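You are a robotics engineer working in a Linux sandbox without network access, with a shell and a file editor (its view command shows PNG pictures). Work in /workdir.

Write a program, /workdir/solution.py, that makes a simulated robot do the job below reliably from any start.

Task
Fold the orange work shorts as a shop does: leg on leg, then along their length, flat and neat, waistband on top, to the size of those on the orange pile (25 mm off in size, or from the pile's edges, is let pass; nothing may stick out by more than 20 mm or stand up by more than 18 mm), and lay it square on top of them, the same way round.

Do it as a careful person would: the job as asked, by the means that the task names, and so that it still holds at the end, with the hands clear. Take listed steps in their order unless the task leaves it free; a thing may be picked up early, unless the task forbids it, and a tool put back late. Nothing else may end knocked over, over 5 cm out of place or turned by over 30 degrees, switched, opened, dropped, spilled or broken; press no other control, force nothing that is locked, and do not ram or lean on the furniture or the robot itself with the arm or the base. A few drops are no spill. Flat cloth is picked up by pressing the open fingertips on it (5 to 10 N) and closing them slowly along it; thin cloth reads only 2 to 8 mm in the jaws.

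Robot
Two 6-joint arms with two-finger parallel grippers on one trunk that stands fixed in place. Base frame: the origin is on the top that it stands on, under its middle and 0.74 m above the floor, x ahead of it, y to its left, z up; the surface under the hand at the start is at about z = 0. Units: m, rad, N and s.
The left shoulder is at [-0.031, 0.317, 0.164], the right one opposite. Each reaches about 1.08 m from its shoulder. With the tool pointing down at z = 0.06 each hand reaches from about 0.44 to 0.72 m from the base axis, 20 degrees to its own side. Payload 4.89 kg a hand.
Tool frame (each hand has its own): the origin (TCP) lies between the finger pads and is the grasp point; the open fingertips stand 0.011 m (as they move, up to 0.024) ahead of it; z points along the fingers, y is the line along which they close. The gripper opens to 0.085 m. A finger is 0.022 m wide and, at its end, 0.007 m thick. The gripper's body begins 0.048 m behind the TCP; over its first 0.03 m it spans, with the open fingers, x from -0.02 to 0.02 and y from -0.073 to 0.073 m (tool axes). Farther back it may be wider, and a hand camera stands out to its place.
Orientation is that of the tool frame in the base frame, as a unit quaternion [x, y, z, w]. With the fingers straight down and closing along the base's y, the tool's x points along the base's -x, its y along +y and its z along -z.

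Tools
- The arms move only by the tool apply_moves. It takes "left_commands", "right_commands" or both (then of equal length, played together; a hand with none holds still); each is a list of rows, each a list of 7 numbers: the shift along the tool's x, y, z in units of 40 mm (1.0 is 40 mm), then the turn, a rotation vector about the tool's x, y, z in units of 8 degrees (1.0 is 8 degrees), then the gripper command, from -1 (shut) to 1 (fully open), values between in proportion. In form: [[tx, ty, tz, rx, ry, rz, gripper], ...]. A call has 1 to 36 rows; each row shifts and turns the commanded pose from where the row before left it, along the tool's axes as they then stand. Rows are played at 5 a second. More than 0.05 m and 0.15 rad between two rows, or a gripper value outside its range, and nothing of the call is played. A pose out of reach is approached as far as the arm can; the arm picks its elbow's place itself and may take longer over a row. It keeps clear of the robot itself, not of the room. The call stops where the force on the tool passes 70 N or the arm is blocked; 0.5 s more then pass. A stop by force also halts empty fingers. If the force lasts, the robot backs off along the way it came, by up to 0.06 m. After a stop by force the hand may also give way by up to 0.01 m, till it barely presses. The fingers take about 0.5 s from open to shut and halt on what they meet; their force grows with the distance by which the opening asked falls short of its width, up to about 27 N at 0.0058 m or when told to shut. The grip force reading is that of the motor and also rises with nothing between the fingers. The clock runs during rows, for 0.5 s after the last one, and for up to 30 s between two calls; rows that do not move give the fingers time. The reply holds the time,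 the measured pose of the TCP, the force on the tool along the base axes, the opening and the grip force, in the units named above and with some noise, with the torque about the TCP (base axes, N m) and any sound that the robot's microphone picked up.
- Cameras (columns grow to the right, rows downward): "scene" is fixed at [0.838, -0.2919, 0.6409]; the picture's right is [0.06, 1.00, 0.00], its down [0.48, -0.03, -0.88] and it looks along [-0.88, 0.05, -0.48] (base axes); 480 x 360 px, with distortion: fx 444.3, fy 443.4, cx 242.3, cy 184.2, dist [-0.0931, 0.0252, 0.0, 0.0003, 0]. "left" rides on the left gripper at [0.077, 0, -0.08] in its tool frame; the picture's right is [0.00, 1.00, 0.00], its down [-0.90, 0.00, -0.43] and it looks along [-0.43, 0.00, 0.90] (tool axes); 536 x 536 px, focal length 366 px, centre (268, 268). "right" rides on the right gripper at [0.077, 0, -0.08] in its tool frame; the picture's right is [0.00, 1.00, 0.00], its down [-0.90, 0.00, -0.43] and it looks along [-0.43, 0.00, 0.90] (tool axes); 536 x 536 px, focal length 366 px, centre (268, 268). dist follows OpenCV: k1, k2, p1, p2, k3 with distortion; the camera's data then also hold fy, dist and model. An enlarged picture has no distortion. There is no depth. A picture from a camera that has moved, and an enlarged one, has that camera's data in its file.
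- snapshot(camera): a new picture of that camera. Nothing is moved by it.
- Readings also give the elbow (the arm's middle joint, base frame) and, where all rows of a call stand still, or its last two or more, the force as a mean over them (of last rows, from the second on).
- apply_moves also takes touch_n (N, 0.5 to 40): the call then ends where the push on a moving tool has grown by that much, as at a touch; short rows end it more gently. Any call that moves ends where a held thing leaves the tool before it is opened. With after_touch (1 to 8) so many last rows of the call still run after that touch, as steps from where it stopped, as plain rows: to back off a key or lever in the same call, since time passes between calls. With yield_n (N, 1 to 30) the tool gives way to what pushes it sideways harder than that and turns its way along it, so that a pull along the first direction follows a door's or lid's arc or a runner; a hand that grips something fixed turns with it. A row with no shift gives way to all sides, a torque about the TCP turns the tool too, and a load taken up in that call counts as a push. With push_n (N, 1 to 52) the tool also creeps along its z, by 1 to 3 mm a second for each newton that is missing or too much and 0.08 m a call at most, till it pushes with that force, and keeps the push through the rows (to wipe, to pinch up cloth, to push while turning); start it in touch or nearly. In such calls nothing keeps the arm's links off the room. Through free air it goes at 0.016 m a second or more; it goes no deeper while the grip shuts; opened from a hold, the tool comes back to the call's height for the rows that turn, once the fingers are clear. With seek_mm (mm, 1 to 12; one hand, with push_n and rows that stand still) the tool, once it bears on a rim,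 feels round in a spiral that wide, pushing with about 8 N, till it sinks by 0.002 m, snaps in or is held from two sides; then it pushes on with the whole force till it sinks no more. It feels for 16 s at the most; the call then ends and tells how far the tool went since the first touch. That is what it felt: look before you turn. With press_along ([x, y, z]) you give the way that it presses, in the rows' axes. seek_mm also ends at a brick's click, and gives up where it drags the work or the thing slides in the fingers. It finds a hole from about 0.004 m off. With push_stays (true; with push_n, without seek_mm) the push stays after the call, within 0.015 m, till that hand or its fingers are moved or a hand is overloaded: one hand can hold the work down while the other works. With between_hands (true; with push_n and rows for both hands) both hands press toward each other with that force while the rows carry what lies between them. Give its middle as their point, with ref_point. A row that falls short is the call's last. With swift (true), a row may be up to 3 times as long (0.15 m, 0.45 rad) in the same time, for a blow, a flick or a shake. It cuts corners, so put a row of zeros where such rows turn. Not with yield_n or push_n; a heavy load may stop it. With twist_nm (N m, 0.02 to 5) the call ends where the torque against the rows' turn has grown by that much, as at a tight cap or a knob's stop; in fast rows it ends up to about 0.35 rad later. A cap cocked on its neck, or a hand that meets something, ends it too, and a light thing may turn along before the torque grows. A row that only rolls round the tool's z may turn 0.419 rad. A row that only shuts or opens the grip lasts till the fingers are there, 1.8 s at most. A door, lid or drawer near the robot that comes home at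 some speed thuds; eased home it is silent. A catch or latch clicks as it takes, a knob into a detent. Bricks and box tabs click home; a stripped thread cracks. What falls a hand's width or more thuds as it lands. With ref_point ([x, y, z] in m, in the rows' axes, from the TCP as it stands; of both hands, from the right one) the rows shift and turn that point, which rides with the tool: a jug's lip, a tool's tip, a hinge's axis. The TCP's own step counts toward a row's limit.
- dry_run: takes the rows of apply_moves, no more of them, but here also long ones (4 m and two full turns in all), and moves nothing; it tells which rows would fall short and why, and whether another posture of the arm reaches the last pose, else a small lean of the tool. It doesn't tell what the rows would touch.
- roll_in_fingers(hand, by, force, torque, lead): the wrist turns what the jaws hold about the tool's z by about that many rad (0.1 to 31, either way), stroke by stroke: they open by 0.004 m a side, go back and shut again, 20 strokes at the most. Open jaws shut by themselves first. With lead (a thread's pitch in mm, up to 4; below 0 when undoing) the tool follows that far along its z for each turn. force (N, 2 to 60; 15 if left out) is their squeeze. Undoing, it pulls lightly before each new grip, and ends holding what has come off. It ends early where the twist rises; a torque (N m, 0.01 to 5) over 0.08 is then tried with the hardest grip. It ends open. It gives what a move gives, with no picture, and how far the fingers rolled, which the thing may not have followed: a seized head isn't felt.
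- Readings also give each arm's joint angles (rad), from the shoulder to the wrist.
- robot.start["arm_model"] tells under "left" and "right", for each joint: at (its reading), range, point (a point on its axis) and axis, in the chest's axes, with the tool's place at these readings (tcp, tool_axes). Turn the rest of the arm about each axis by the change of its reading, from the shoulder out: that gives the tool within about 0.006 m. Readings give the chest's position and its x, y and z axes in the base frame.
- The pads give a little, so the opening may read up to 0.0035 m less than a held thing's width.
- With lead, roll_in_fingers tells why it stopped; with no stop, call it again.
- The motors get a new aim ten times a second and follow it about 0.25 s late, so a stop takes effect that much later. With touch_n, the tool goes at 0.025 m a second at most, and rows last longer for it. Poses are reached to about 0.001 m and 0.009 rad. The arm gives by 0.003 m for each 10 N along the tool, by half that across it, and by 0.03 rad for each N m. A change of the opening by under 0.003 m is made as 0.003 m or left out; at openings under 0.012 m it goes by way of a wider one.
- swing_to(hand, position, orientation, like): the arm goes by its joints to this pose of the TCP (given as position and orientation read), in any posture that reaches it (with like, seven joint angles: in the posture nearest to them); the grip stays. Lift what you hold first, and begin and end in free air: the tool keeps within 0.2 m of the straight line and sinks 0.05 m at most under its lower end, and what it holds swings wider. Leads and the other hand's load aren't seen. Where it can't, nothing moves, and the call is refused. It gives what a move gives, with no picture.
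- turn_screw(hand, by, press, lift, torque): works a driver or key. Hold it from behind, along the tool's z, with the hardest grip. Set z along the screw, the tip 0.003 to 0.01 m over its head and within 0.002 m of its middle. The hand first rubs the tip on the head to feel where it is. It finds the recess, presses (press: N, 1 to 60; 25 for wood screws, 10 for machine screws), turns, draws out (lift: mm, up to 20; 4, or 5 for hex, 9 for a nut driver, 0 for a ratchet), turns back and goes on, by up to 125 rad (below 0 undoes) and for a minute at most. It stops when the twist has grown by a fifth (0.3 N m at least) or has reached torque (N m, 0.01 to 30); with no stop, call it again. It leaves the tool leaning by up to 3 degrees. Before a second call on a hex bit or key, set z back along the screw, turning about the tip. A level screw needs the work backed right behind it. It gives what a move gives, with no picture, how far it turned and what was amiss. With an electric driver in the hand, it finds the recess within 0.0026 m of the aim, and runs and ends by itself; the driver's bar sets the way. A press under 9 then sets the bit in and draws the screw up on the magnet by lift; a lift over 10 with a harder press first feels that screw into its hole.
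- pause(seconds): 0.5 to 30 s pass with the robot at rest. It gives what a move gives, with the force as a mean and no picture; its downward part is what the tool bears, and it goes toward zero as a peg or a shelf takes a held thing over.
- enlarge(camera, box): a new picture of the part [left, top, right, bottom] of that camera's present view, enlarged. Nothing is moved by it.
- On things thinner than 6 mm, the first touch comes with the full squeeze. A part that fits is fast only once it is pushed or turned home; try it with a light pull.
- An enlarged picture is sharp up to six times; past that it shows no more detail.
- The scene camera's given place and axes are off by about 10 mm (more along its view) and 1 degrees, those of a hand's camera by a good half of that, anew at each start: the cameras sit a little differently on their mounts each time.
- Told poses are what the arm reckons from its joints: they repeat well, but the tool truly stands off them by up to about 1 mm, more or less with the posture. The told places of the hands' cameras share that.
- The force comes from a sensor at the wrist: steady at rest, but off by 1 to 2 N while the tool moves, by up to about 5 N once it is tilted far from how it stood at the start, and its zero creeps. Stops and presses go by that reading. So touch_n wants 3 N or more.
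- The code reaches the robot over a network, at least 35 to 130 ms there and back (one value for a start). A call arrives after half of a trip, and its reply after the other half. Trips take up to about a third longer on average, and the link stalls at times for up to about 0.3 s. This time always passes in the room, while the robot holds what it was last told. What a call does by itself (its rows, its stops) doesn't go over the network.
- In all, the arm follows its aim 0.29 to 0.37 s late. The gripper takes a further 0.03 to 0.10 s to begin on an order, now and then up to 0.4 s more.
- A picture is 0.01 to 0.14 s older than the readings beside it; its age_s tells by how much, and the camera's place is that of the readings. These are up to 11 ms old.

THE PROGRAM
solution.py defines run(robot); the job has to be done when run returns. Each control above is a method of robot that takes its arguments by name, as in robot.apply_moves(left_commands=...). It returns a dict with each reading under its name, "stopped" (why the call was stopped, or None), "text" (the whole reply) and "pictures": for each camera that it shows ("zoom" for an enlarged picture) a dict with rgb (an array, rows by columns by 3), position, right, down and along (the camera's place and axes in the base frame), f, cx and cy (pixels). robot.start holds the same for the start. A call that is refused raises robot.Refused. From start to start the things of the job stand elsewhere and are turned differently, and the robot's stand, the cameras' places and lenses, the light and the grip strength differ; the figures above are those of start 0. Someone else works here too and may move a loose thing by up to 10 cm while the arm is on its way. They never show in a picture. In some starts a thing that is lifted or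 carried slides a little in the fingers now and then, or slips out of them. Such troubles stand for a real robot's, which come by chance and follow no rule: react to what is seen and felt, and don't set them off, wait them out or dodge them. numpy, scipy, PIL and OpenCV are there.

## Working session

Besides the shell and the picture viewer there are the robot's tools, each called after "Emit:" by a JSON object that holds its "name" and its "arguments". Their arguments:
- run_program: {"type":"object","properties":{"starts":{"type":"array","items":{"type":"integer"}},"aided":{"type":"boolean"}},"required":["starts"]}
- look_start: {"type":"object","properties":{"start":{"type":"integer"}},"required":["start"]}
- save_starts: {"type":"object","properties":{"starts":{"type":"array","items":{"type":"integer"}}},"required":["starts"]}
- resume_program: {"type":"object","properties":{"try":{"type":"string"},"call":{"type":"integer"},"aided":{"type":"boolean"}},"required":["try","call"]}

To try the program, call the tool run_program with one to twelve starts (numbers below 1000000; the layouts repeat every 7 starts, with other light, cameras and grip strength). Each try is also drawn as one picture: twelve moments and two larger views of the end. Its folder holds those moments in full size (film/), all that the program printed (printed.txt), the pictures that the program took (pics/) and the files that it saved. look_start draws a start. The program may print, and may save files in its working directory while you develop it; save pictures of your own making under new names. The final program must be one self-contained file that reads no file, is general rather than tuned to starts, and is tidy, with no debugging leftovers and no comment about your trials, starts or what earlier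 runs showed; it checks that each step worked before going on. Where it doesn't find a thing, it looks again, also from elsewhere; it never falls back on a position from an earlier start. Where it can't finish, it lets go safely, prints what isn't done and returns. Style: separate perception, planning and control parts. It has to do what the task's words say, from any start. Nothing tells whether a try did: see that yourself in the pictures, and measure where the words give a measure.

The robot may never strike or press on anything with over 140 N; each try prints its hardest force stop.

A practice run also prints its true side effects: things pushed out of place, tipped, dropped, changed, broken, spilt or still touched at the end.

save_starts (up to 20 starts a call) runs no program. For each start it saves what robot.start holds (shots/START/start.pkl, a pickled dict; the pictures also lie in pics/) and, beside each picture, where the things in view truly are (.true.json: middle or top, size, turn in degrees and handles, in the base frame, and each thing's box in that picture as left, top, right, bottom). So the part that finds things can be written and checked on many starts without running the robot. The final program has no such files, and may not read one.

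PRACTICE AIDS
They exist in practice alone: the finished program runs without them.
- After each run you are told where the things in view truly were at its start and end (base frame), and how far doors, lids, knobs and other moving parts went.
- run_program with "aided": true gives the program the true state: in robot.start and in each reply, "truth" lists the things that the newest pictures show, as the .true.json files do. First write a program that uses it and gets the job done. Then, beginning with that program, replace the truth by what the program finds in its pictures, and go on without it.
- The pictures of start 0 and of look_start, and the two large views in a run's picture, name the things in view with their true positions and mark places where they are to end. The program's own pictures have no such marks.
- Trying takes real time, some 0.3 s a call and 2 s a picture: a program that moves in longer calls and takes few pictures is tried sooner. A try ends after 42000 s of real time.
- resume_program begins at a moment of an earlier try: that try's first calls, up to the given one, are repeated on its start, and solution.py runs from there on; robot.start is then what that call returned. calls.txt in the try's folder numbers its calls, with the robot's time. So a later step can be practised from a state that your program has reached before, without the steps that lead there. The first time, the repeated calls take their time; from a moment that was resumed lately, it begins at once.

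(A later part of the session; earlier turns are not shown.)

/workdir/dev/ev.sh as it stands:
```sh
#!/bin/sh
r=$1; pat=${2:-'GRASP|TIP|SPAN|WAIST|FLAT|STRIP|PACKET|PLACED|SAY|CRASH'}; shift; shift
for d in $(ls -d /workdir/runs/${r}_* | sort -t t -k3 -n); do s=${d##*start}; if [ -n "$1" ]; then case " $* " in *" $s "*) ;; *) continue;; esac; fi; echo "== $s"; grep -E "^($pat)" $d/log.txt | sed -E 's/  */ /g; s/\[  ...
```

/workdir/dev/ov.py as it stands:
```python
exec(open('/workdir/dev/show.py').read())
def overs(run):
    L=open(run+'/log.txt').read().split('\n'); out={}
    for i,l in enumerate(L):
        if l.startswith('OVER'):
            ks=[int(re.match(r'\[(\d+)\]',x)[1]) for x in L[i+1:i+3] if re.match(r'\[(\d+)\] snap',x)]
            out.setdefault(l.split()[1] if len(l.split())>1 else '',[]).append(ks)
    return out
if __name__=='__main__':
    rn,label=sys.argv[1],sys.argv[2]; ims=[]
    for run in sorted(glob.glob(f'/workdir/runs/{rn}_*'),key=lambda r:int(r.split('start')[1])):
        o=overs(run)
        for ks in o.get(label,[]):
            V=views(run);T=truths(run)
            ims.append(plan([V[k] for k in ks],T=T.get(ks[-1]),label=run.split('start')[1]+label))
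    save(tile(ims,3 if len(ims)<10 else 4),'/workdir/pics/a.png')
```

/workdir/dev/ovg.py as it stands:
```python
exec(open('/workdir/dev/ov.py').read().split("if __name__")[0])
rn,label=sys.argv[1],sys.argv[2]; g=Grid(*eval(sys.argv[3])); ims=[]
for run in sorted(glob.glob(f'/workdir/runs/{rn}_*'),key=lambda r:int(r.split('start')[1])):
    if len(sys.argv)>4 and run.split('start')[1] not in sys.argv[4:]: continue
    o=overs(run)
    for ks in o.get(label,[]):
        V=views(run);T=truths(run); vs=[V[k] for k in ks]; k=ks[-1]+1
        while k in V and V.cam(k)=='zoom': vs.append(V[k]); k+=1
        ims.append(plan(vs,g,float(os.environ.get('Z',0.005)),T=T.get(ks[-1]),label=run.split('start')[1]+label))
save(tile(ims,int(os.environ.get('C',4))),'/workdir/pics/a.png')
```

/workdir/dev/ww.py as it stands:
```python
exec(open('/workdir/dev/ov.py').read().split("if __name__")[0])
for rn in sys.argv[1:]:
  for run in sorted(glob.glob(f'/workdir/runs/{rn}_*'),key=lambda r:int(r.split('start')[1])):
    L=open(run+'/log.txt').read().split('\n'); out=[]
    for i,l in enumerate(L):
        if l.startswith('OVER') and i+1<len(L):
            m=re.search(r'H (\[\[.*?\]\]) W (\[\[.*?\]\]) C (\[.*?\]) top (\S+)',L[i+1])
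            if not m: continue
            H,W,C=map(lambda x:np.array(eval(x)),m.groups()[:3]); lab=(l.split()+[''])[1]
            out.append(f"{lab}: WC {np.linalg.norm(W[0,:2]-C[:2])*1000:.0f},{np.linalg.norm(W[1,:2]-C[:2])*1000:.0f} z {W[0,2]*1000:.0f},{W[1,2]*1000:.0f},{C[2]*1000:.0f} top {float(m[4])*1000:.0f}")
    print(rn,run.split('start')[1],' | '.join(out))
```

Emit:
{"name": "run_program", "arguments": {"starts": [96,97,98,99,100,101,102,103,104,105,106,107], "aided": true}}

```text
start 96: the program ran to its end; ended at 176 s after 81 calls; force stops 0; side effects: none; picture: runs/018_start96/film.png
truly, at the start (base frame, m): orange work shorts middle [0.077, -0.173, 0.03], its own corners (two of the hem, then the upper outer ends) [[0.02, -0.175, 0.001], [0.109, -0.068, 0.002], [0.053, -0.143, 0.029], [0.187, -0.122, 0.002]], the middle of its top edge [0.156, -0.108, 0.002], 22% lying open; folded orange shorts middle [0.132, -0.688, 0.024], turned -77.0 degrees
truly, at the end (base frame, m): orange work shorts middle [0.249, -0.024, 0.011], its own corners (two of the hem, then the upper outer ends) [[0.131, 0.297, 0.001], [0.201, -0.252, 0.001], [0.425, -0.247, 0.011], [0.438, 0.091, 0.012]], the middle of its top edge [0.454, -0.063, 0.002], 67% lying open
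Not done: the shorts are not folded on the pile, because the shorts could not be laid flat in time.

start 97: the program ran to its end; ended at 177 s after 81 calls; force stops 0; side effects: none; picture: runs/018_start97/film.png
truly, at the start (base frame, m): orange work shorts middle [0.077, -0.173, 0.03], its own corners (two of the hem, then the upper outer ends) [[0.02, -0.175, 0.001], [0.109, -0.068, 0.002], [0.053, -0.143, 0.029], [0.187, -0.122, 0.002]], the middle of its top edge [0.156, -0.108, 0.002], 22% lying open
truly, at the end (base frame, m): orange work shorts middle [0.154, -0.068, 0.016], its own corners (two of the hem, then the upper outer ends) [[0.127, -0.312, 0.005], [0.19, 0.314, 0.005], [0.249, -0.054, 0.003], [0.116, -0.279, 0.003]], the middle of its top edge [0.134, -0.2, 0.001], 39% lying open
Not done: the shorts are not folded on the pile, because the shorts could not be laid flat in time.

start 98: the program ran to its end; ended at 205 s after 158 calls; force stops 0; side effects: ws pile was pushed out of place; picture: runs/018_start98/film.png
truly, at the start (base frame, m): orange work shorts middle [0.077, -0.173, 0.03], its own corners (two of the hem, then the upper outer ends) [[0.02, -0.175, 0.001], [0.109, -0.068, 0.002], [0.053, -0.143, 0.029], [0.187, -0.122, 0.002]], the middle of its top edge [0.156, -0.108, 0.002], 22% lying open; folded orange shorts middle [0.207, -0.687, 0.024], turned -84.0 degrees; folded orange shorts middle [0.19, -0.699, 0.008], turned -86.0 degrees
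truly, at the end (base frame, m): orange work shorts middle [0.312, -0.199, 0.042], its own corners (two of the hem, then the upper outer ends) [[0.361, -0.327, 0.034], [0.421, -0.35, 0.043], [0.461, -0.232, 0.041], [0.453, -0.257, 0.05]], the middle of its top edge [0.462, -0.066, 0.046], 30% lying open
The shorts lie folded on the pile.

start 99: the program ran to its end; ended at 119 s after 63 calls; force stops 0; side effects: ws shorts on the floor; picture: runs/018_start99/film.png
truly, at the start (base frame, m): orange work shorts middle [0.077, -0.173, 0.03], its own corners (two of the hem, then the upper outer ends) [[0.02, -0.175, 0.001], [0.109, -0.068, 0.002], [0.053, -0.143, 0.029], [0.187, -0.122, 0.002]], the middle of its top edge [0.156, -0.108, 0.002], 22% lying open
truly, at the end (base frame, m): 
Taking the job up again: the fingers found no cloth
Not done: the shorts are not folded on the pile, because the shorts are nowhere on the bench.

start 100: the program ran to its end; ended at 200 s after 156 calls; force stops 0; side effects: ws pile was pushed out of place; picture: runs/018_start100/film.png
truly, at the start (base frame, m): orange work shorts middle [0.077, -0.173, 0.03], its own corners (two of the hem, then the upper outer ends) [[0.02, -0.175, 0.001], [0.109, -0.068, 0.002], [0.053, -0.143, 0.029], [0.187, -0.122, 0.002]], the middle of its top edge [0.156, -0.108, 0.002], 22% lying open
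truly, at the end (base frame, m): orange work shorts middle [0.325, -0.178, 0.041], its own corners (two of the hem, then the upper outer ends) [[0.367, -0.322, 0.036], [0.415, -0.334, 0.047], [0.476, -0.216, 0.038], [0.468, -0.227, 0.044]], the middle of its top edge [0.476, -0.044, 0.043], 31% lying open
The shorts lie folded on the pile.

start 101: the program ran to its end; ended at 168 s after 88 calls; force stops 0; side effects: none; picture: runs/018_start101/film.png
truly, at the start (base frame, m): orange work shorts middle [0.077, -0.173, 0.03], its own corners (two of the hem, then the upper outer ends) [[0.02, -0.175, 0.001], [0.109, -0.068, 0.002], [0.053, -0.143, 0.029], [0.187, -0.122, 0.002]], the middle of its top edge [0.156, -0.108, 0.002], 22% lying open
truly, at the end (base frame, m): orange work shorts middle [0.389, -0.438, 0.022], its own corners (two of the hem, then the upper outer ends) [[0.429, -0.567, 0.001], [0.441, -0.358, 0.007], [0.452, -0.492, 0.001], [0.301, -0.523, 0.002]], the middle of its top edge [0.377, -0.562, 0.005], 25% lying open
Taking the job up again: the end of the trailed shorts is out of sight
Taking the job up again: the end of the trailed shorts is out of sight
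Taking the job up again: the end of the trailed shorts is out of sight
Not done: the shorts are not folded on the pile, because the shorts could not be laid flat in time.

start 102: the program ran to its end; ended at 189 s after 143 calls; force stops 0; side effects: ws pile was pushed out of place; picture: runs/018_start102/film.png
truly, at the start (base frame, m): orange work shorts middle [0.077, -0.173, 0.03], its own corners (two of the hem, then the upper outer ends) [[0.02, -0.175, 0.001], [0.109, -0.068, 0.002], [0.053, -0.143, 0.029], [0.187, -0.122, 0.002]], the middle of its top edge [0.156, -0.108, 0.002], 22% lying open; folded orange shorts middle [0.206, -0.673, 0.024], turned -77.0 degrees; folded orange shorts middle [0.192, -0.682, 0.008], turned -79.0 degrees
truly, at the end (base frame, m): orange work shorts middle [0.323, -0.189, 0.041], its own corners (two of the hem, then the upper outer ends) [[0.343, -0.327, 0.035], [0.415, -0.346, 0.045], [0.481, -0.231, 0.041], [0.462, -0.23, 0.064]], the middle of its top edge [0.483, -0.059, 0.047], 33% lying open
The shorts lie folded on the pile.

start 103: the program ran to its end; ended at 143 s after 67 calls; force stops 0; side effects: none; picture: runs/018_start103/film.png
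truly, at the start (base frame, m): orange work shorts middle [0.077, -0.173, 0.03], its own corners (two of the hem, then the upper outer ends) [[0.02, -0.175, 0.001], [0.109, -0.068, 0.002], [0.053, -0.143, 0.029], [0.187, -0.122, 0.002]], the middle of its top edge [0.156, -0.108, 0.002], 22% lying open; folded orange shorts middle [0.132, -0.688, 0.024], turned -77.0 degrees
truly, at the end (base frame, m): orange work shorts middle [0.258, -0.011, 0.01], its own corners (two of the hem, then the upper outer ends) [[0.073, 0.269, 0.003], [0.066, -0.192, 0.001], [0.452, -0.219, 0.022], [0.481, 0.14, 0.009]], the middle of its top edge [0.472, -0.036, 0.002], 68% lying open
Taking the job up again: the end of the trailed shorts is out of reach
Not done: the shorts are not folded on the pile, because the shorts could not be laid flat in time.

start 104: the program ran to its end; ended at 284 s after 179 calls; force stops 0; side effects: ws pile was pushed out of place; picture: runs/018_start104/film.png
truly, at the start (base frame, m): orange work shorts middle [0.077, -0.173, 0.03], its own corners (two of the hem, then the upper outer ends) [[0.02, -0.175, 0.001], [0.109, -0.068, 0.002], [0.053, -0.143, 0.029], [0.187, -0.122, 0.002]], the middle of its top edge [0.156, -0.108, 0.002], 22% lying open
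truly, at the end (base frame, m): orange work shorts middle [0.318, -0.193, 0.043], its own corners (two of the hem, then the upper outer ends) [[0.386, -0.31, 0.054], [0.351, -0.33, 0.034], [0.462, -0.244, 0.061], [0.469, -0.231, 0.044]], the middle of its top edge [0.468, -0.083, 0.048], 30% lying open
The shorts lie folded on the pile.

start 105: the program ran to its end; ended at 159 s after 70 calls; force stops 0; side effects: none; picture: runs/018_start105/film.png
truly, at the start (base frame, m): orange work shorts middle [0.077, -0.173, 0.03], its own corners (two of the hem, then the upper outer ends) [[0.02, -0.175, 0.001], [0.109, -0.068, 0.002], [0.053, -0.143, 0.029], [0.187, -0.122, 0.002]], the middle of its top edge [0.156, -0.108, 0.002], 22% lying open; folded orange shorts middle [0.207, -0.688, 0.024], turned -84.0 degrees; folded orange shorts middle [0.19, -0.699, 0.008], turned -86.0 degrees
truly, at the end (base frame, m): orange work shorts middle [0.312, -0.01, 0.009], its own corners (two of the hem, then the upper outer ends) [[0.514, 0.248, 0.012], [0.52, -0.038, 0.011], [0.1, -0.126, 0.031], [0.107, 0.119, 0.029]], the middle of its top edge [0.1, -0.01, 0.002], 65% lying open
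Not done: the shorts are not folded on the pile, because the shorts could not be laid flat in time.

start 106: the program ran to its end; ended at 184 s after 143 calls; force stops 0; side effects: ws pile was pushed out of place; picture: runs/018_start106/film.png
truly, at the start (base frame, m): orange work shorts middle [0.077, -0.173, 0.03], its own corners (two of the hem, then the upper outer ends) [[0.02, -0.175, 0.001], [0.109, -0.068, 0.002], [0.053, -0.143, 0.029], [0.187, -0.122, 0.002]], the middle of its top edge [0.156, -0.108, 0.002], 22% lying open
truly, at the end (base frame, m): orange work shorts middle [0.317, -0.18, 0.041], its own corners (two of the hem, then the upper outer ends) [[0.355, -0.324, 0.034], [0.416, -0.334, 0.046], [0.465, -0.229, 0.039], [0.457, -0.222, 0.06]], the middle of its top edge [0.474, -0.05, 0.041], 31% lying open
The shorts lie folded on the pile.

start 107: the program ran to its end; ended at 166 s after 78 calls; force stops 0; side effects: none; picture: runs/018_start107/film.png
truly, at the start (base frame, m): orange work shorts middle [0.077, -0.173, 0.03], its own corners (two of the hem, then the upper outer ends) [[0.02, -0.175, 0.001], [0.109, -0.068, 0.002], [0.053, -0.143, 0.029], [0.187, -0.122, 0.002]], the middle of its top edge [0.156, -0.108, 0.002], 22% lying open
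truly, at the end (base frame, m): orange work shorts middle [0.271, -0.006, 0.01], its own corners (two of the hem, then the upper outer ends) [[0.057, 0.197, 0.002], [0.215, -0.31, 0.013], [0.382, -0.157, 0.001], [0.455, 0.118, 0.006]], the middle of its top edge [0.386, -0.011, 0.002], 66% lying open
Not done: the shorts are not folded on the pile, because the shorts could not be laid flat in time.
```

```bash
cd /workdir; W=230 dev/ev.sh 018 'STATE|STRIP|PACKET|PLACED|FLAT|SAY|TIP|SPAN' 98 100 102 104 106; python3 dev/ww.py 018 | cut -c1-330
```

```text
== 98
TIP [.424 -.155] from [.41 -.56 .2 ] L .50 H1 .009 H0 .203
TIP [.344 .149] from [.4 .72 .236] L .69 H0 .007 W3 .122
SPAN .63
SPAN .352
FLAT [.102 -.012] .6 .016 lack [. -.008 .001 .007 .003 .009 .006 .014 .015 .016 .021 .014] crotch .284 top .034 Wz [.01 .008]
STATE flat0 WC [.173 .173] H,W,C [-.263 .441 .275 .482 .178 .004 -.168 .003 .005 -.001] z [.002 -.003 .01 .008 .003] top .034 open .9 box [-.268 .466 .279 .482 .188 .003 -.177 .003]
STATE flat1 WC [.173 .174] H,W,C [-.263 .441 .275 .482 .178 .004 -.169 .003 .005 -.001] z [.002 -.003 .009 .006 .003] top .034 open .9 box [-.268 .466 .279 .482 .188 .003 -.178 .003]
STRIP True [.103 -.012] 1.2 excess [-.003 -.013 -.006 -.003 -.002 .007] [-.002 -.011] [.296 .476] H,W,C [.253 .462 .294 .477 .169 .005 .17 .013 .002 -.003] z [.028 . .007 .035 .011] top .049 open .46 box [.044 .455 .298 .475 .178 
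STATE half1 WC [.172 .182] H,W,C [.253 .462 .294 .477 .169 .006 .179 .011 -.003 -.003] z [.028 . .007 .026 .006] top .049 open .47 box [.044 .455 .298 .475 .179 .005 -.003 -.003]
PACKET False [.233 .277] -88.9 [-.002 -.007] [.289 .286] H,W,C [.255 .15 .286 .046 .17 .003 .187 .005 .003 -.008] z [.005 .012 .006 .023 .018] top .045 open .3 box [.286 .046 .003 -.008 .005 .258 .266 .259]
PLACED .032 [.004 -.003] [.314 .3 ] H,W,C [.275 .119 .297 .065 .179 .021 .203 .03 .016 .017] z [.033 .042 .04 .054 .049] top .074 open .29 box [.297 .065 .016 .017 .017 .277 .275 .282]
SAY not square
STATE pat_end WC [.163 .19 ] H,W,C [.275 .119 .297 .065 .179 .021 .206 .029 .016 .017] z [.033 .042 .04 .047 .049] top .074 open .3 box [.297 .065 .016 .017 .017 .277 .275 .282]
STATE pat_hip WC [.163 .19 ] H,W,C [.273 .126 .297 .066 .179 .021 .206 .028 .016 .017] z [.034 .042 .04 .046 .05 ] top .072 open .29 box [.297 .066 .016 .017 .017 .277 .276 .282]
STATE pat_fold WC [.163 .188] H,W,C [.273 .126 .296 .066 .178 .025 .203 .033 .015 .023] z [.034 .043 .041 .049 .052] top .062 open .3 box [.296 .066 .015 .023 .019 .291 .278 .289]
STATE pat_centre WC [.166 .191] H,W,C [.273 .126 .296 .066 .178 .025 .203 .033 .012 .023] z [.034 .043 .041 .05 .046] top .063 open .3 box [.296 .066 .012 .023 .019 .291 .278 .289]
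SAY The shorts lie folded on the pile.
== 100
TIP [.441 -.149] from [.41 -.56 .2 ] L .51 H1 .008 H0 .194
TIP [.394 .123] from [.4 .72 .236] L .71 H0 .006 W3 .14
SPAN .63
SPAN .353
FLAT [.099 -.003] -.5 .01 lack [-. .005 . .004 .004 . .008 -. .01 .004 .006 .002] crotch .279 top .027 Wz [.007 .015]
STATE flat0 WC [.168 .167] H,W,C [-.268 .46 .284 .469 .164 .006 -.171 .006 -.004 -. ] z [.002 .004 .007 .015 .004] top .027 open .9 box [-.277 .468 .293 .467 .175 .004 -.18 .004]
STATE flat1 WC [.169 .169] H,W,C [-.268 .46 .284 .469 .165 .006 -.173 .005 -.004 -. ] z [.002 .004 .007 .011 .004] top .027 open .91 box [-.277 .468 .293 .467 .175 .004 -.181 .002]
STRIP True [.098 -.005] -.3 excess [-.001 -.004 .001 .004 .003 .012] [-.001 -.009] [.302 .472] H,W,C [.276 .463 .29 .47 .163 .005 .174 .008 .003 -.002] z [.027 .002 .005 .011 .015] top .03 open .48 box [.026 .451 .303 .468 .177 .0
STATE half1 WC [.164 .178] H,W,C [.276 .463 .29 .47 .163 .005 .177 .008 -.001 -.002] z [.027 .002 .005 .009 .01 ] top .029 open .48 box [.026 .451 .303 .468 .177 .003 -.001 -.002]
PACKET True [.241 .285] -90.9 [-.002 -.005] [.298 .273] H,W,C [.282 .115 .295 .064 .174 .001 .178 .002 .002 -.003] z [.002 .013 .006 .015 .014] top .035 open .3 box [.295 .064 .002 -.003 .006 .264 .275 .259]
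PLACED .021 [-.001 -.003] [.317 .289] H,W,C [.286 .119 .298 .072 .181 .009 .188 .017 .012 .009] z [.035 .046 .038 .046 .049] top .066 open .3 box [.298 .072 .012 .009 .012 .274 .284 .262]
STATE pat_end WC [.17 .181] H,W,C [.286 .119 .298 .072 .181 .01 .191 .018 .011 .009] z [.035 .046 .038 .044 .049] top .066 open .3 box [.298 .072 .011 .009 .012 .274 .284 .262]
STATE pat_hip WC [.17 .181] H,W,C [.285 .12 .298 .072 .182 .01 .192 .018 .012 .008] z [.035 .046 .038 .043 .049] top .066 open .3 box [.298 .072 .012 .008 .012 .274 .284 .263]
STATE pat_fold WC [.17 .181] H,W,C [.285 .12 .298 .072 .182 .01 .192 .018 .012 .009] z [.036 .047 .038 .043 .05 ] top .059 open .31 box [.298 .072 .012 .009 .016 .279 .284 .269]
STATE pat_centre WC [.172 .183] H,W,C [.285 .12 .298 .072 .181 .01 .191 .018 .009 .008] z [.036 .047 .038 .044 .043] top .059 open .31 box [.298 .072 .009 .008 .016 .279 .284 .269]
SAY The shorts lie folded on the pile.
== 102
TIP [.414 -.145] from [.41 -.56 .2 ] L .51 H1 .004 H0 .196
TIP [.258 .153] from [.4 .72 .236] L .70 H0 .015 W3 .129
SPAN .63
FLAT [.063 -.182] 43.0 inf lack [.027 .178 .001 .219 .001 .227 -.001 .015 .02 -.056 .143 .107] crotch .219 top .059 Wz [.009 .013]
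SPAN .354
FLAT [.095 -.019] .0 .01 lack [.006 -.007 .001 .003 . .004 .006 .006 .01 .003 .05 .022] crotch .277 top .045 Wz [.01 .008]
STATE flat0 WC [.171 .169] H,W,C [-.212 .412 .289 .431 .177 .001 -.163 .006 .006 .001] z [.002 .001 .01 .008 .005] top .045 open .89 box [-.231 .46 .291 .441 .187 .001 -.172 .006]
STRIP True [.095 -.019] .3 excess [-.002 -.004 -.006 -. . .005] [-.001 -.009] [.294 .469] H,W,C [.215 .412 .295 .462 .173 .003 .163 .018 .004 . ] z [.019 .002 .008 .037 .008] top .046 open .47 box [.025 .453 .289 .47 .183 .003 .00
PACKET True [.238 .287] -91.2 [-.003 -.003] [.295 .284] H,W,C [.25 .138 .293 .065 .174 -.001 .164 .012 .001 -.002] z [.002 .013 .009 .045 .017] top .053 open .3 box [.288 .261 .293 .065 .001 -.002 .002 .262]
PLACED .031 [.002 -.002] [.315 .299] H,W,C [.282 .143 .3 .07 .184 .005 .18 .026 .017 .005] z [.035 .045 .045 .077 .055] top .085 open .31 box [.017 .005 .007 .269 .293 .274 .3 .07 ]
SAY not square
STATE pat_end WC [.168 .168] H,W,C [.282 .143 .3 .07 .184 .006 .184 .024 .016 .005] z [.035 .045 .04 .062 .054] top .075 open .32 box [.016 .005 .007 .269 .293 .275 .3 .07 ]
STATE pat_hip WC [.168 .168] H,W,C [.282 .143 .3 .071 .184 .006 .184 .025 .016 .005] z [.035 .045 .041 .063 .054] top .074 open .32 box [.016 .005 .007 .268 .293 .275 .3 .071]
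STATE pat_fold WC [.167 .167] H,W,C [.282 .143 .3 .071 .184 .006 .184 .025 .017 .005] z [.035 .045 .041 .063 .055] top .067 open .32 box [.017 .005 .007 .274 .286 .289 .3 .071]
STATE pat_centre WC [.172 .172] H,W,C [.282 .143 .3 .071 .184 .006 .184 .025 .012 .006] z [.035 .045 .041 .064 .047] top .067 open .33 box [.3 .071 .012 .006 .007 .274 .286 .289]
SAY The shorts lie folded on the pile.
== 104
TIP [.436 -.159] from [.41 -.56 .2 ] L .50 H1 .003 H0 .204
TIP [.438 .151] from [.4 .72 .236] L .69 H0 .01 W3 .032
SPAN .63
TIP [.452 -.269] from [.41 -.56 .2 ] L .39 H0 .036 W3 .135
TIP [.362 -.137] from [.41 -.451 .166] L .40 H0 .035 W3 .073
TIP [.285 .255] from [.4 .72 .236] L .60 H1 .018 W2 .2
TIP [.337 .111] from [.406 .628 .215] L .63 H1 .007 W2 .251
TIP [.273 -.151] from [.4 -.72 .236] L .70 H0 .023 W3 .145
SPAN .63
SPAN .346
FLAT [.109 .001] -.4 .023 lack [.001 .005 .002 .006 .003 .005 .006 -.002 .012 .005 .043 .029] crotch .263 top .03 Wz [.008 .01 ]
STATE flat0 WC [.16 .155] H,W,C [.236 .43 -.248 .414 -.173 -.009 .14 -.005 -.014 .01 ] z [.004 .001 .008 .01 .005] top .03 open .88 box [-.283 .412 .259 .449 .164 -.018 -.18 -.004]
STATE flat1 WC [.161 .155] H,W,C [.236 .43 -.248 .414 -.174 -.009 .14 -.005 -.014 .01 ] z [.004 .001 .007 .008 .005] top .031 open .88 box [-.283 .412 .259 .449 .163 -.019 -.179 -.005]
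STRIP True [.1 -.001] .6 excess [-.011 -.015 -.008 -.005 .003 -.009] [-.003 -.005] [.295 .465] H,W,C [.245 .443 .277 .454 .174 .009 .139 .009 .014 .023] z [.002 .015 .026 .01 .025] top .041 open .45 box [.034 .453 .28 .45 .161 -.0
STATE half1 WC [.16 .123] H,W,C [.245 .443 .277 .454 .174 .009 .137 .009 .015 .024] z [.002 .015 .019 .01 .017] top .04 open .46 box [.034 .453 .28 .45 .158 -.006 -.002 .013]
PACKET True [.235 .28 ] -90.5 [-.005 -.005] [.288 .279] H,W,C [.253 .078 .26 .113 .169 .003 .153 -.001 .012 .014] z [.024 .002 .043 .016 .02 ] top .048 open .28 box [.266 .261 .262 .08 -. .011 .005 .264]
PLACED .029 [.001 -.002] [.314 .297] H,W,C [.265 .102 .283 .136 .198 .026 .187 .016 .042 .014] z [.056 .034 .079 .049 .051] top .081 open .29 box [.03 .016 .019 .265 .279 .286 .29 .101]
SAY not square
STATE pat_end WC [.159 .145] H,W,C [.265 .102 .283 .136 .2 .025 .187 .017 .042 .014] z [.056 .034 .059 .043 .051] top .075 open .29 box [.03 .016 .019 .265 .279 .286 .29 .101]
STATE pat_hip WC [.16 .145] H,W,C [.266 .102 .284 .137 .201 .025 .187 .017 .042 .014] z [.054 .034 .06 .043 .051] top .074 open .29 box [.03 .016 .019 .265 .279 .286 .291 .101]
STATE pat_fold WC [.16 .146] H,W,C [.265 .102 .284 .137 .2 .025 .186 .018 .04 .017] z [.054 .034 .061 .044 .051] top .068 open .3 box [.028 .018 .021 .271 .281 .291 .291 .101]
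STATE pat_centre WC [.161 .148] H,W,C [.265 .102 .284 .137 .199 .025 .186 .018 .038 .017] z [.054 .034 .061 .044 .048] top .068 open .3 box [.031 .016 .028 .278 .281 .291 .291 .101]
SAY The shorts lie folded on the pile.
== 106
TIP [.441 -.151] from [.41 -.56 .2 ] L .51 H1 .003 H0 .198
TIP [.357 .109] from [.4 .72 .236] L .73 H0 .005 W3 .179
SPAN .63
SPAN .352
FLAT [.099 -.021] 1.5 .011 lack [.011 -.004 .003 .005 . .004 .003 .003 .009 .004 .035 .042] crotch .279 top .032 Wz [.008 .006]
STATE flat0 WC [.166 .169] H,W,C [-.233 .428 .277 .392 .177 .01 -.158 .003 .011 -.003] z [.001 .002 .008 .006 .006] top .032 open .89 box [-.254 .449 .291 .427 .186 .007 -.168 .001]
STRIP True [.1 -.016] 2.0 excess [-.003 -.011 -.009 -.007 -.006 -.039] [-.002 -.011] [.285 .466] H,W,C [.216 .424 .271 .393 .17 .01 .161 .015 .003 -.004] z [.039 .001 .007 .028 .006] top .044 open .45 box [.046 .464 .284 .427 .179
PACKET True [.238 .285] -91.0 [-.002 -.006] [.291 .277] H,W,C [.247 .131 .282 .053 .178 .005 .159 .004 .002 -.004] z [.002 .014 .006 .038 .013] top .047 open .3 box [.282 .053 .002 -.004 .001 .258 .278 .257]
PLACED .025 [.001 -.005] [.31 .293] H,W,C [.284 .133 .295 .072 .191 .019 .18 .027 .022 .007] z [.034 .045 .041 .071 .051] top .08 open .3 box [.022 .007 .008 .272 .289 .273 .295 .072]
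SAY not square
STATE pat_end WC [.171 .165] H,W,C [.284 .133 .295 .072 .192 .02 .185 .027 .022 .007] z [.034 .045 .038 .059 .051] top .068 open .31 box [.022 .007 .008 .272 .289 .273 .295 .072]
STATE pat_hip WC [.171 .166] H,W,C [.283 .133 .295 .072 .192 .02 .186 .028 .022 .007] z [.033 .046 .039 .06 .051] top .067 open .31 box [.022 .007 .008 .272 .28 .282 .295 .072]
STATE pat_fold WC [.171 .165] H,W,C [.284 .133 .295 .072 .19 .021 .183 .03 .019 .012] z [.034 .046 .039 .06 .051] top .064 open .31 box [.019 .012 .008 .278 .283 .286 .295 .072]
STATE pat_centre WC [.179 .173] H,W,C [.284 .133 .295 .072 .19 .022 .183 .03 .011 .011] z [.034 .046 .039 .06 .041] top .063 open .31 box [.295 .072 .011 .011 .008 .278 .283 .286]
SAY The shorts lie folded on the pile.
018 96 HH: WC 190,133 z 8,1,2 top 64 | flat: WC 169,132 z 7,18,8 top 39 | flat: WC 179,136 z 13,5,8 top 37 | flat: WC 172,129 z 11,4,7 top 34 | flat: WC 170,142 z 15,4,5 top 33 | HH: WC 186,155 z 11,12,2 top 62 | end: WC 186,155 z 11,12,2 top 62
018 97 HH: WC 187,178 z 7,10,1 top 41 | flat: WC 131,118 z 24,29,4 top 44 | HH: WC 135,172 z 4,9,2 top 46 | HH: WC 186,81 z 3,3,1 top 62 | end: WC 186,81 z 3,3,1 top 62
018 98 HH: WC 179,183 z 7,10,1 top 53 | flat: WC 173,173 z 10,8,3 top 34 | flat0: WC 173,173 z 10,8,3 top 34 | other: WC 173,174 z 9,6,3 top 34 | flat1: WC 173,174 z 9,6,3 top 34 | half: WC 167,168 z 7,35,11 top 49 | other: WC 172,182 z 7,26,6 top 49 | half1: WC 172,182 z 7,26,6 top 49 | packet: WC 167,184 z 6,23,18 top 45 | pla
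018 99 HH: WC 143,115 z 2,11,1 top 41 | after: WC 90,139 z -739,-731,-738 top -651 | end: WC 90,139 z -739,-731,-738 top -651
018 100 HH: WC 182,185 z 5,8,1 top 53 | flat: WC 168,167 z 7,15,4 top 27 | flat0: WC 168,167 z 7,15,4 top 27 | other: WC 169,169 z 7,11,4 top 27 | flat1: WC 169,169 z 7,11,4 top 27 | half: WC 160,171 z 5,11,15 top 30 | other: WC 164,178 z 5,9,10 top 29 | half1: WC 164,178 z 5,9,10 top 29 | packet: WC 172,176 z 6,15,14 top 35 | p
018 101 HH: WC 164,181 z 2,11,2 top 58 | flat: WC 99,139 z 10,39,34 top 53 | after: WC 156,94 z 30,1,5 top 81 | after: WC 109,82 z 2,1,5 top 88 | after: WC 103,85 z 1,2,5 top 90 | end: WC 103,85 z 1,2,5 top 90
018 102 HH: WC 189,180 z 9,13,2 top 59 | flat: WC 171,169 z 10,8,5 top 45 | flat0: WC 171,169 z 10,8,5 top 45 | half: WC 170,161 z 8,37,8 top 46 | packet: WC 173,164 z 9,45,17 top 53 | placed: WC 167,164 z 45,77,55 top 85 | other: WC 168,168 z 40,62,54 top 75 | pat_end: WC 168,168 z 40,62,54 top 75 | other: WC 168,168 z 41,63,54
018 103 HH: WC 188,181 z 7,15,1 top 56 | flat: WC 137,78 z 41,17,5 top 50 | after: WC 69,176 z 1,7,11 top 92 | HH: WC 184,176 z 22,9,2 top 57 | end: WC 184,176 z 22,9,2 top 57
018 104 HH: WC 166,123 z 7,12,21 top 65 | HH: WC 189,138 z 15,2,2 top 55 | flat: WC 160,155 z 8,10,5 top 30 | flat0: WC 160,155 z 8,10,5 top 30 | other: WC 161,155 z 7,8,5 top 31 | flat1: WC 161,155 z 7,8,5 top 31 | half: WC 161,126 z 26,10,25 top 41 | other: WC 160,123 z 19,10,17 top 40 | half1: WC 160,123 z 19,10,17 top 40 | p
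018 105 HH: WC 185,179 z 5,11,2 top 67 | flat: WC 160,111 z 43,22,25 top 43 | HH: WC 180,168 z 19,18,4 top 50 | flat: WC 117,154 z 36,27,2 top 44 | flat: WC 116,129 z 31,29,2 top 43 | end: WC 116,129 z 31,29,2 top 43
018 106 HH: WC 189,181 z 9,9,2 top 43 | flat: WC 166,169 z 8,6,6 top 32 | flat0: WC 166,169 z 8,6,6 top 32 | half: WC 167,159 z 7,28,6 top 44 | packet: WC 176,157 z 6,38,13 top 47 | placed: WC 170,160 z 41,71,51 top 80 | other: WC 171,165 z 38,59,51 top 68 | pat_end: WC 171,165 z 38,59,51 top 68 | other: WC 171,166 z 39,60,51 to
018 107 HH: WC 182,178 z 2,7,1 top 53 | flat: WC 115,96 z 24,23,4 top 55 | flat: WC 116,107 z 27,19,4 top 49 | HH: WC 95,161 z 4,14,7 top 78 | HH: WC 146,146 z 1,6,2 top 55 | end: WC 146,146 z 1,6,2 top 55
```

```bash
cd /workdir; C=5 python3 dev/ovg.py 018 flat "0.04,0.62,-0.36,0.36,0.002"
```

```text
(no output)
```

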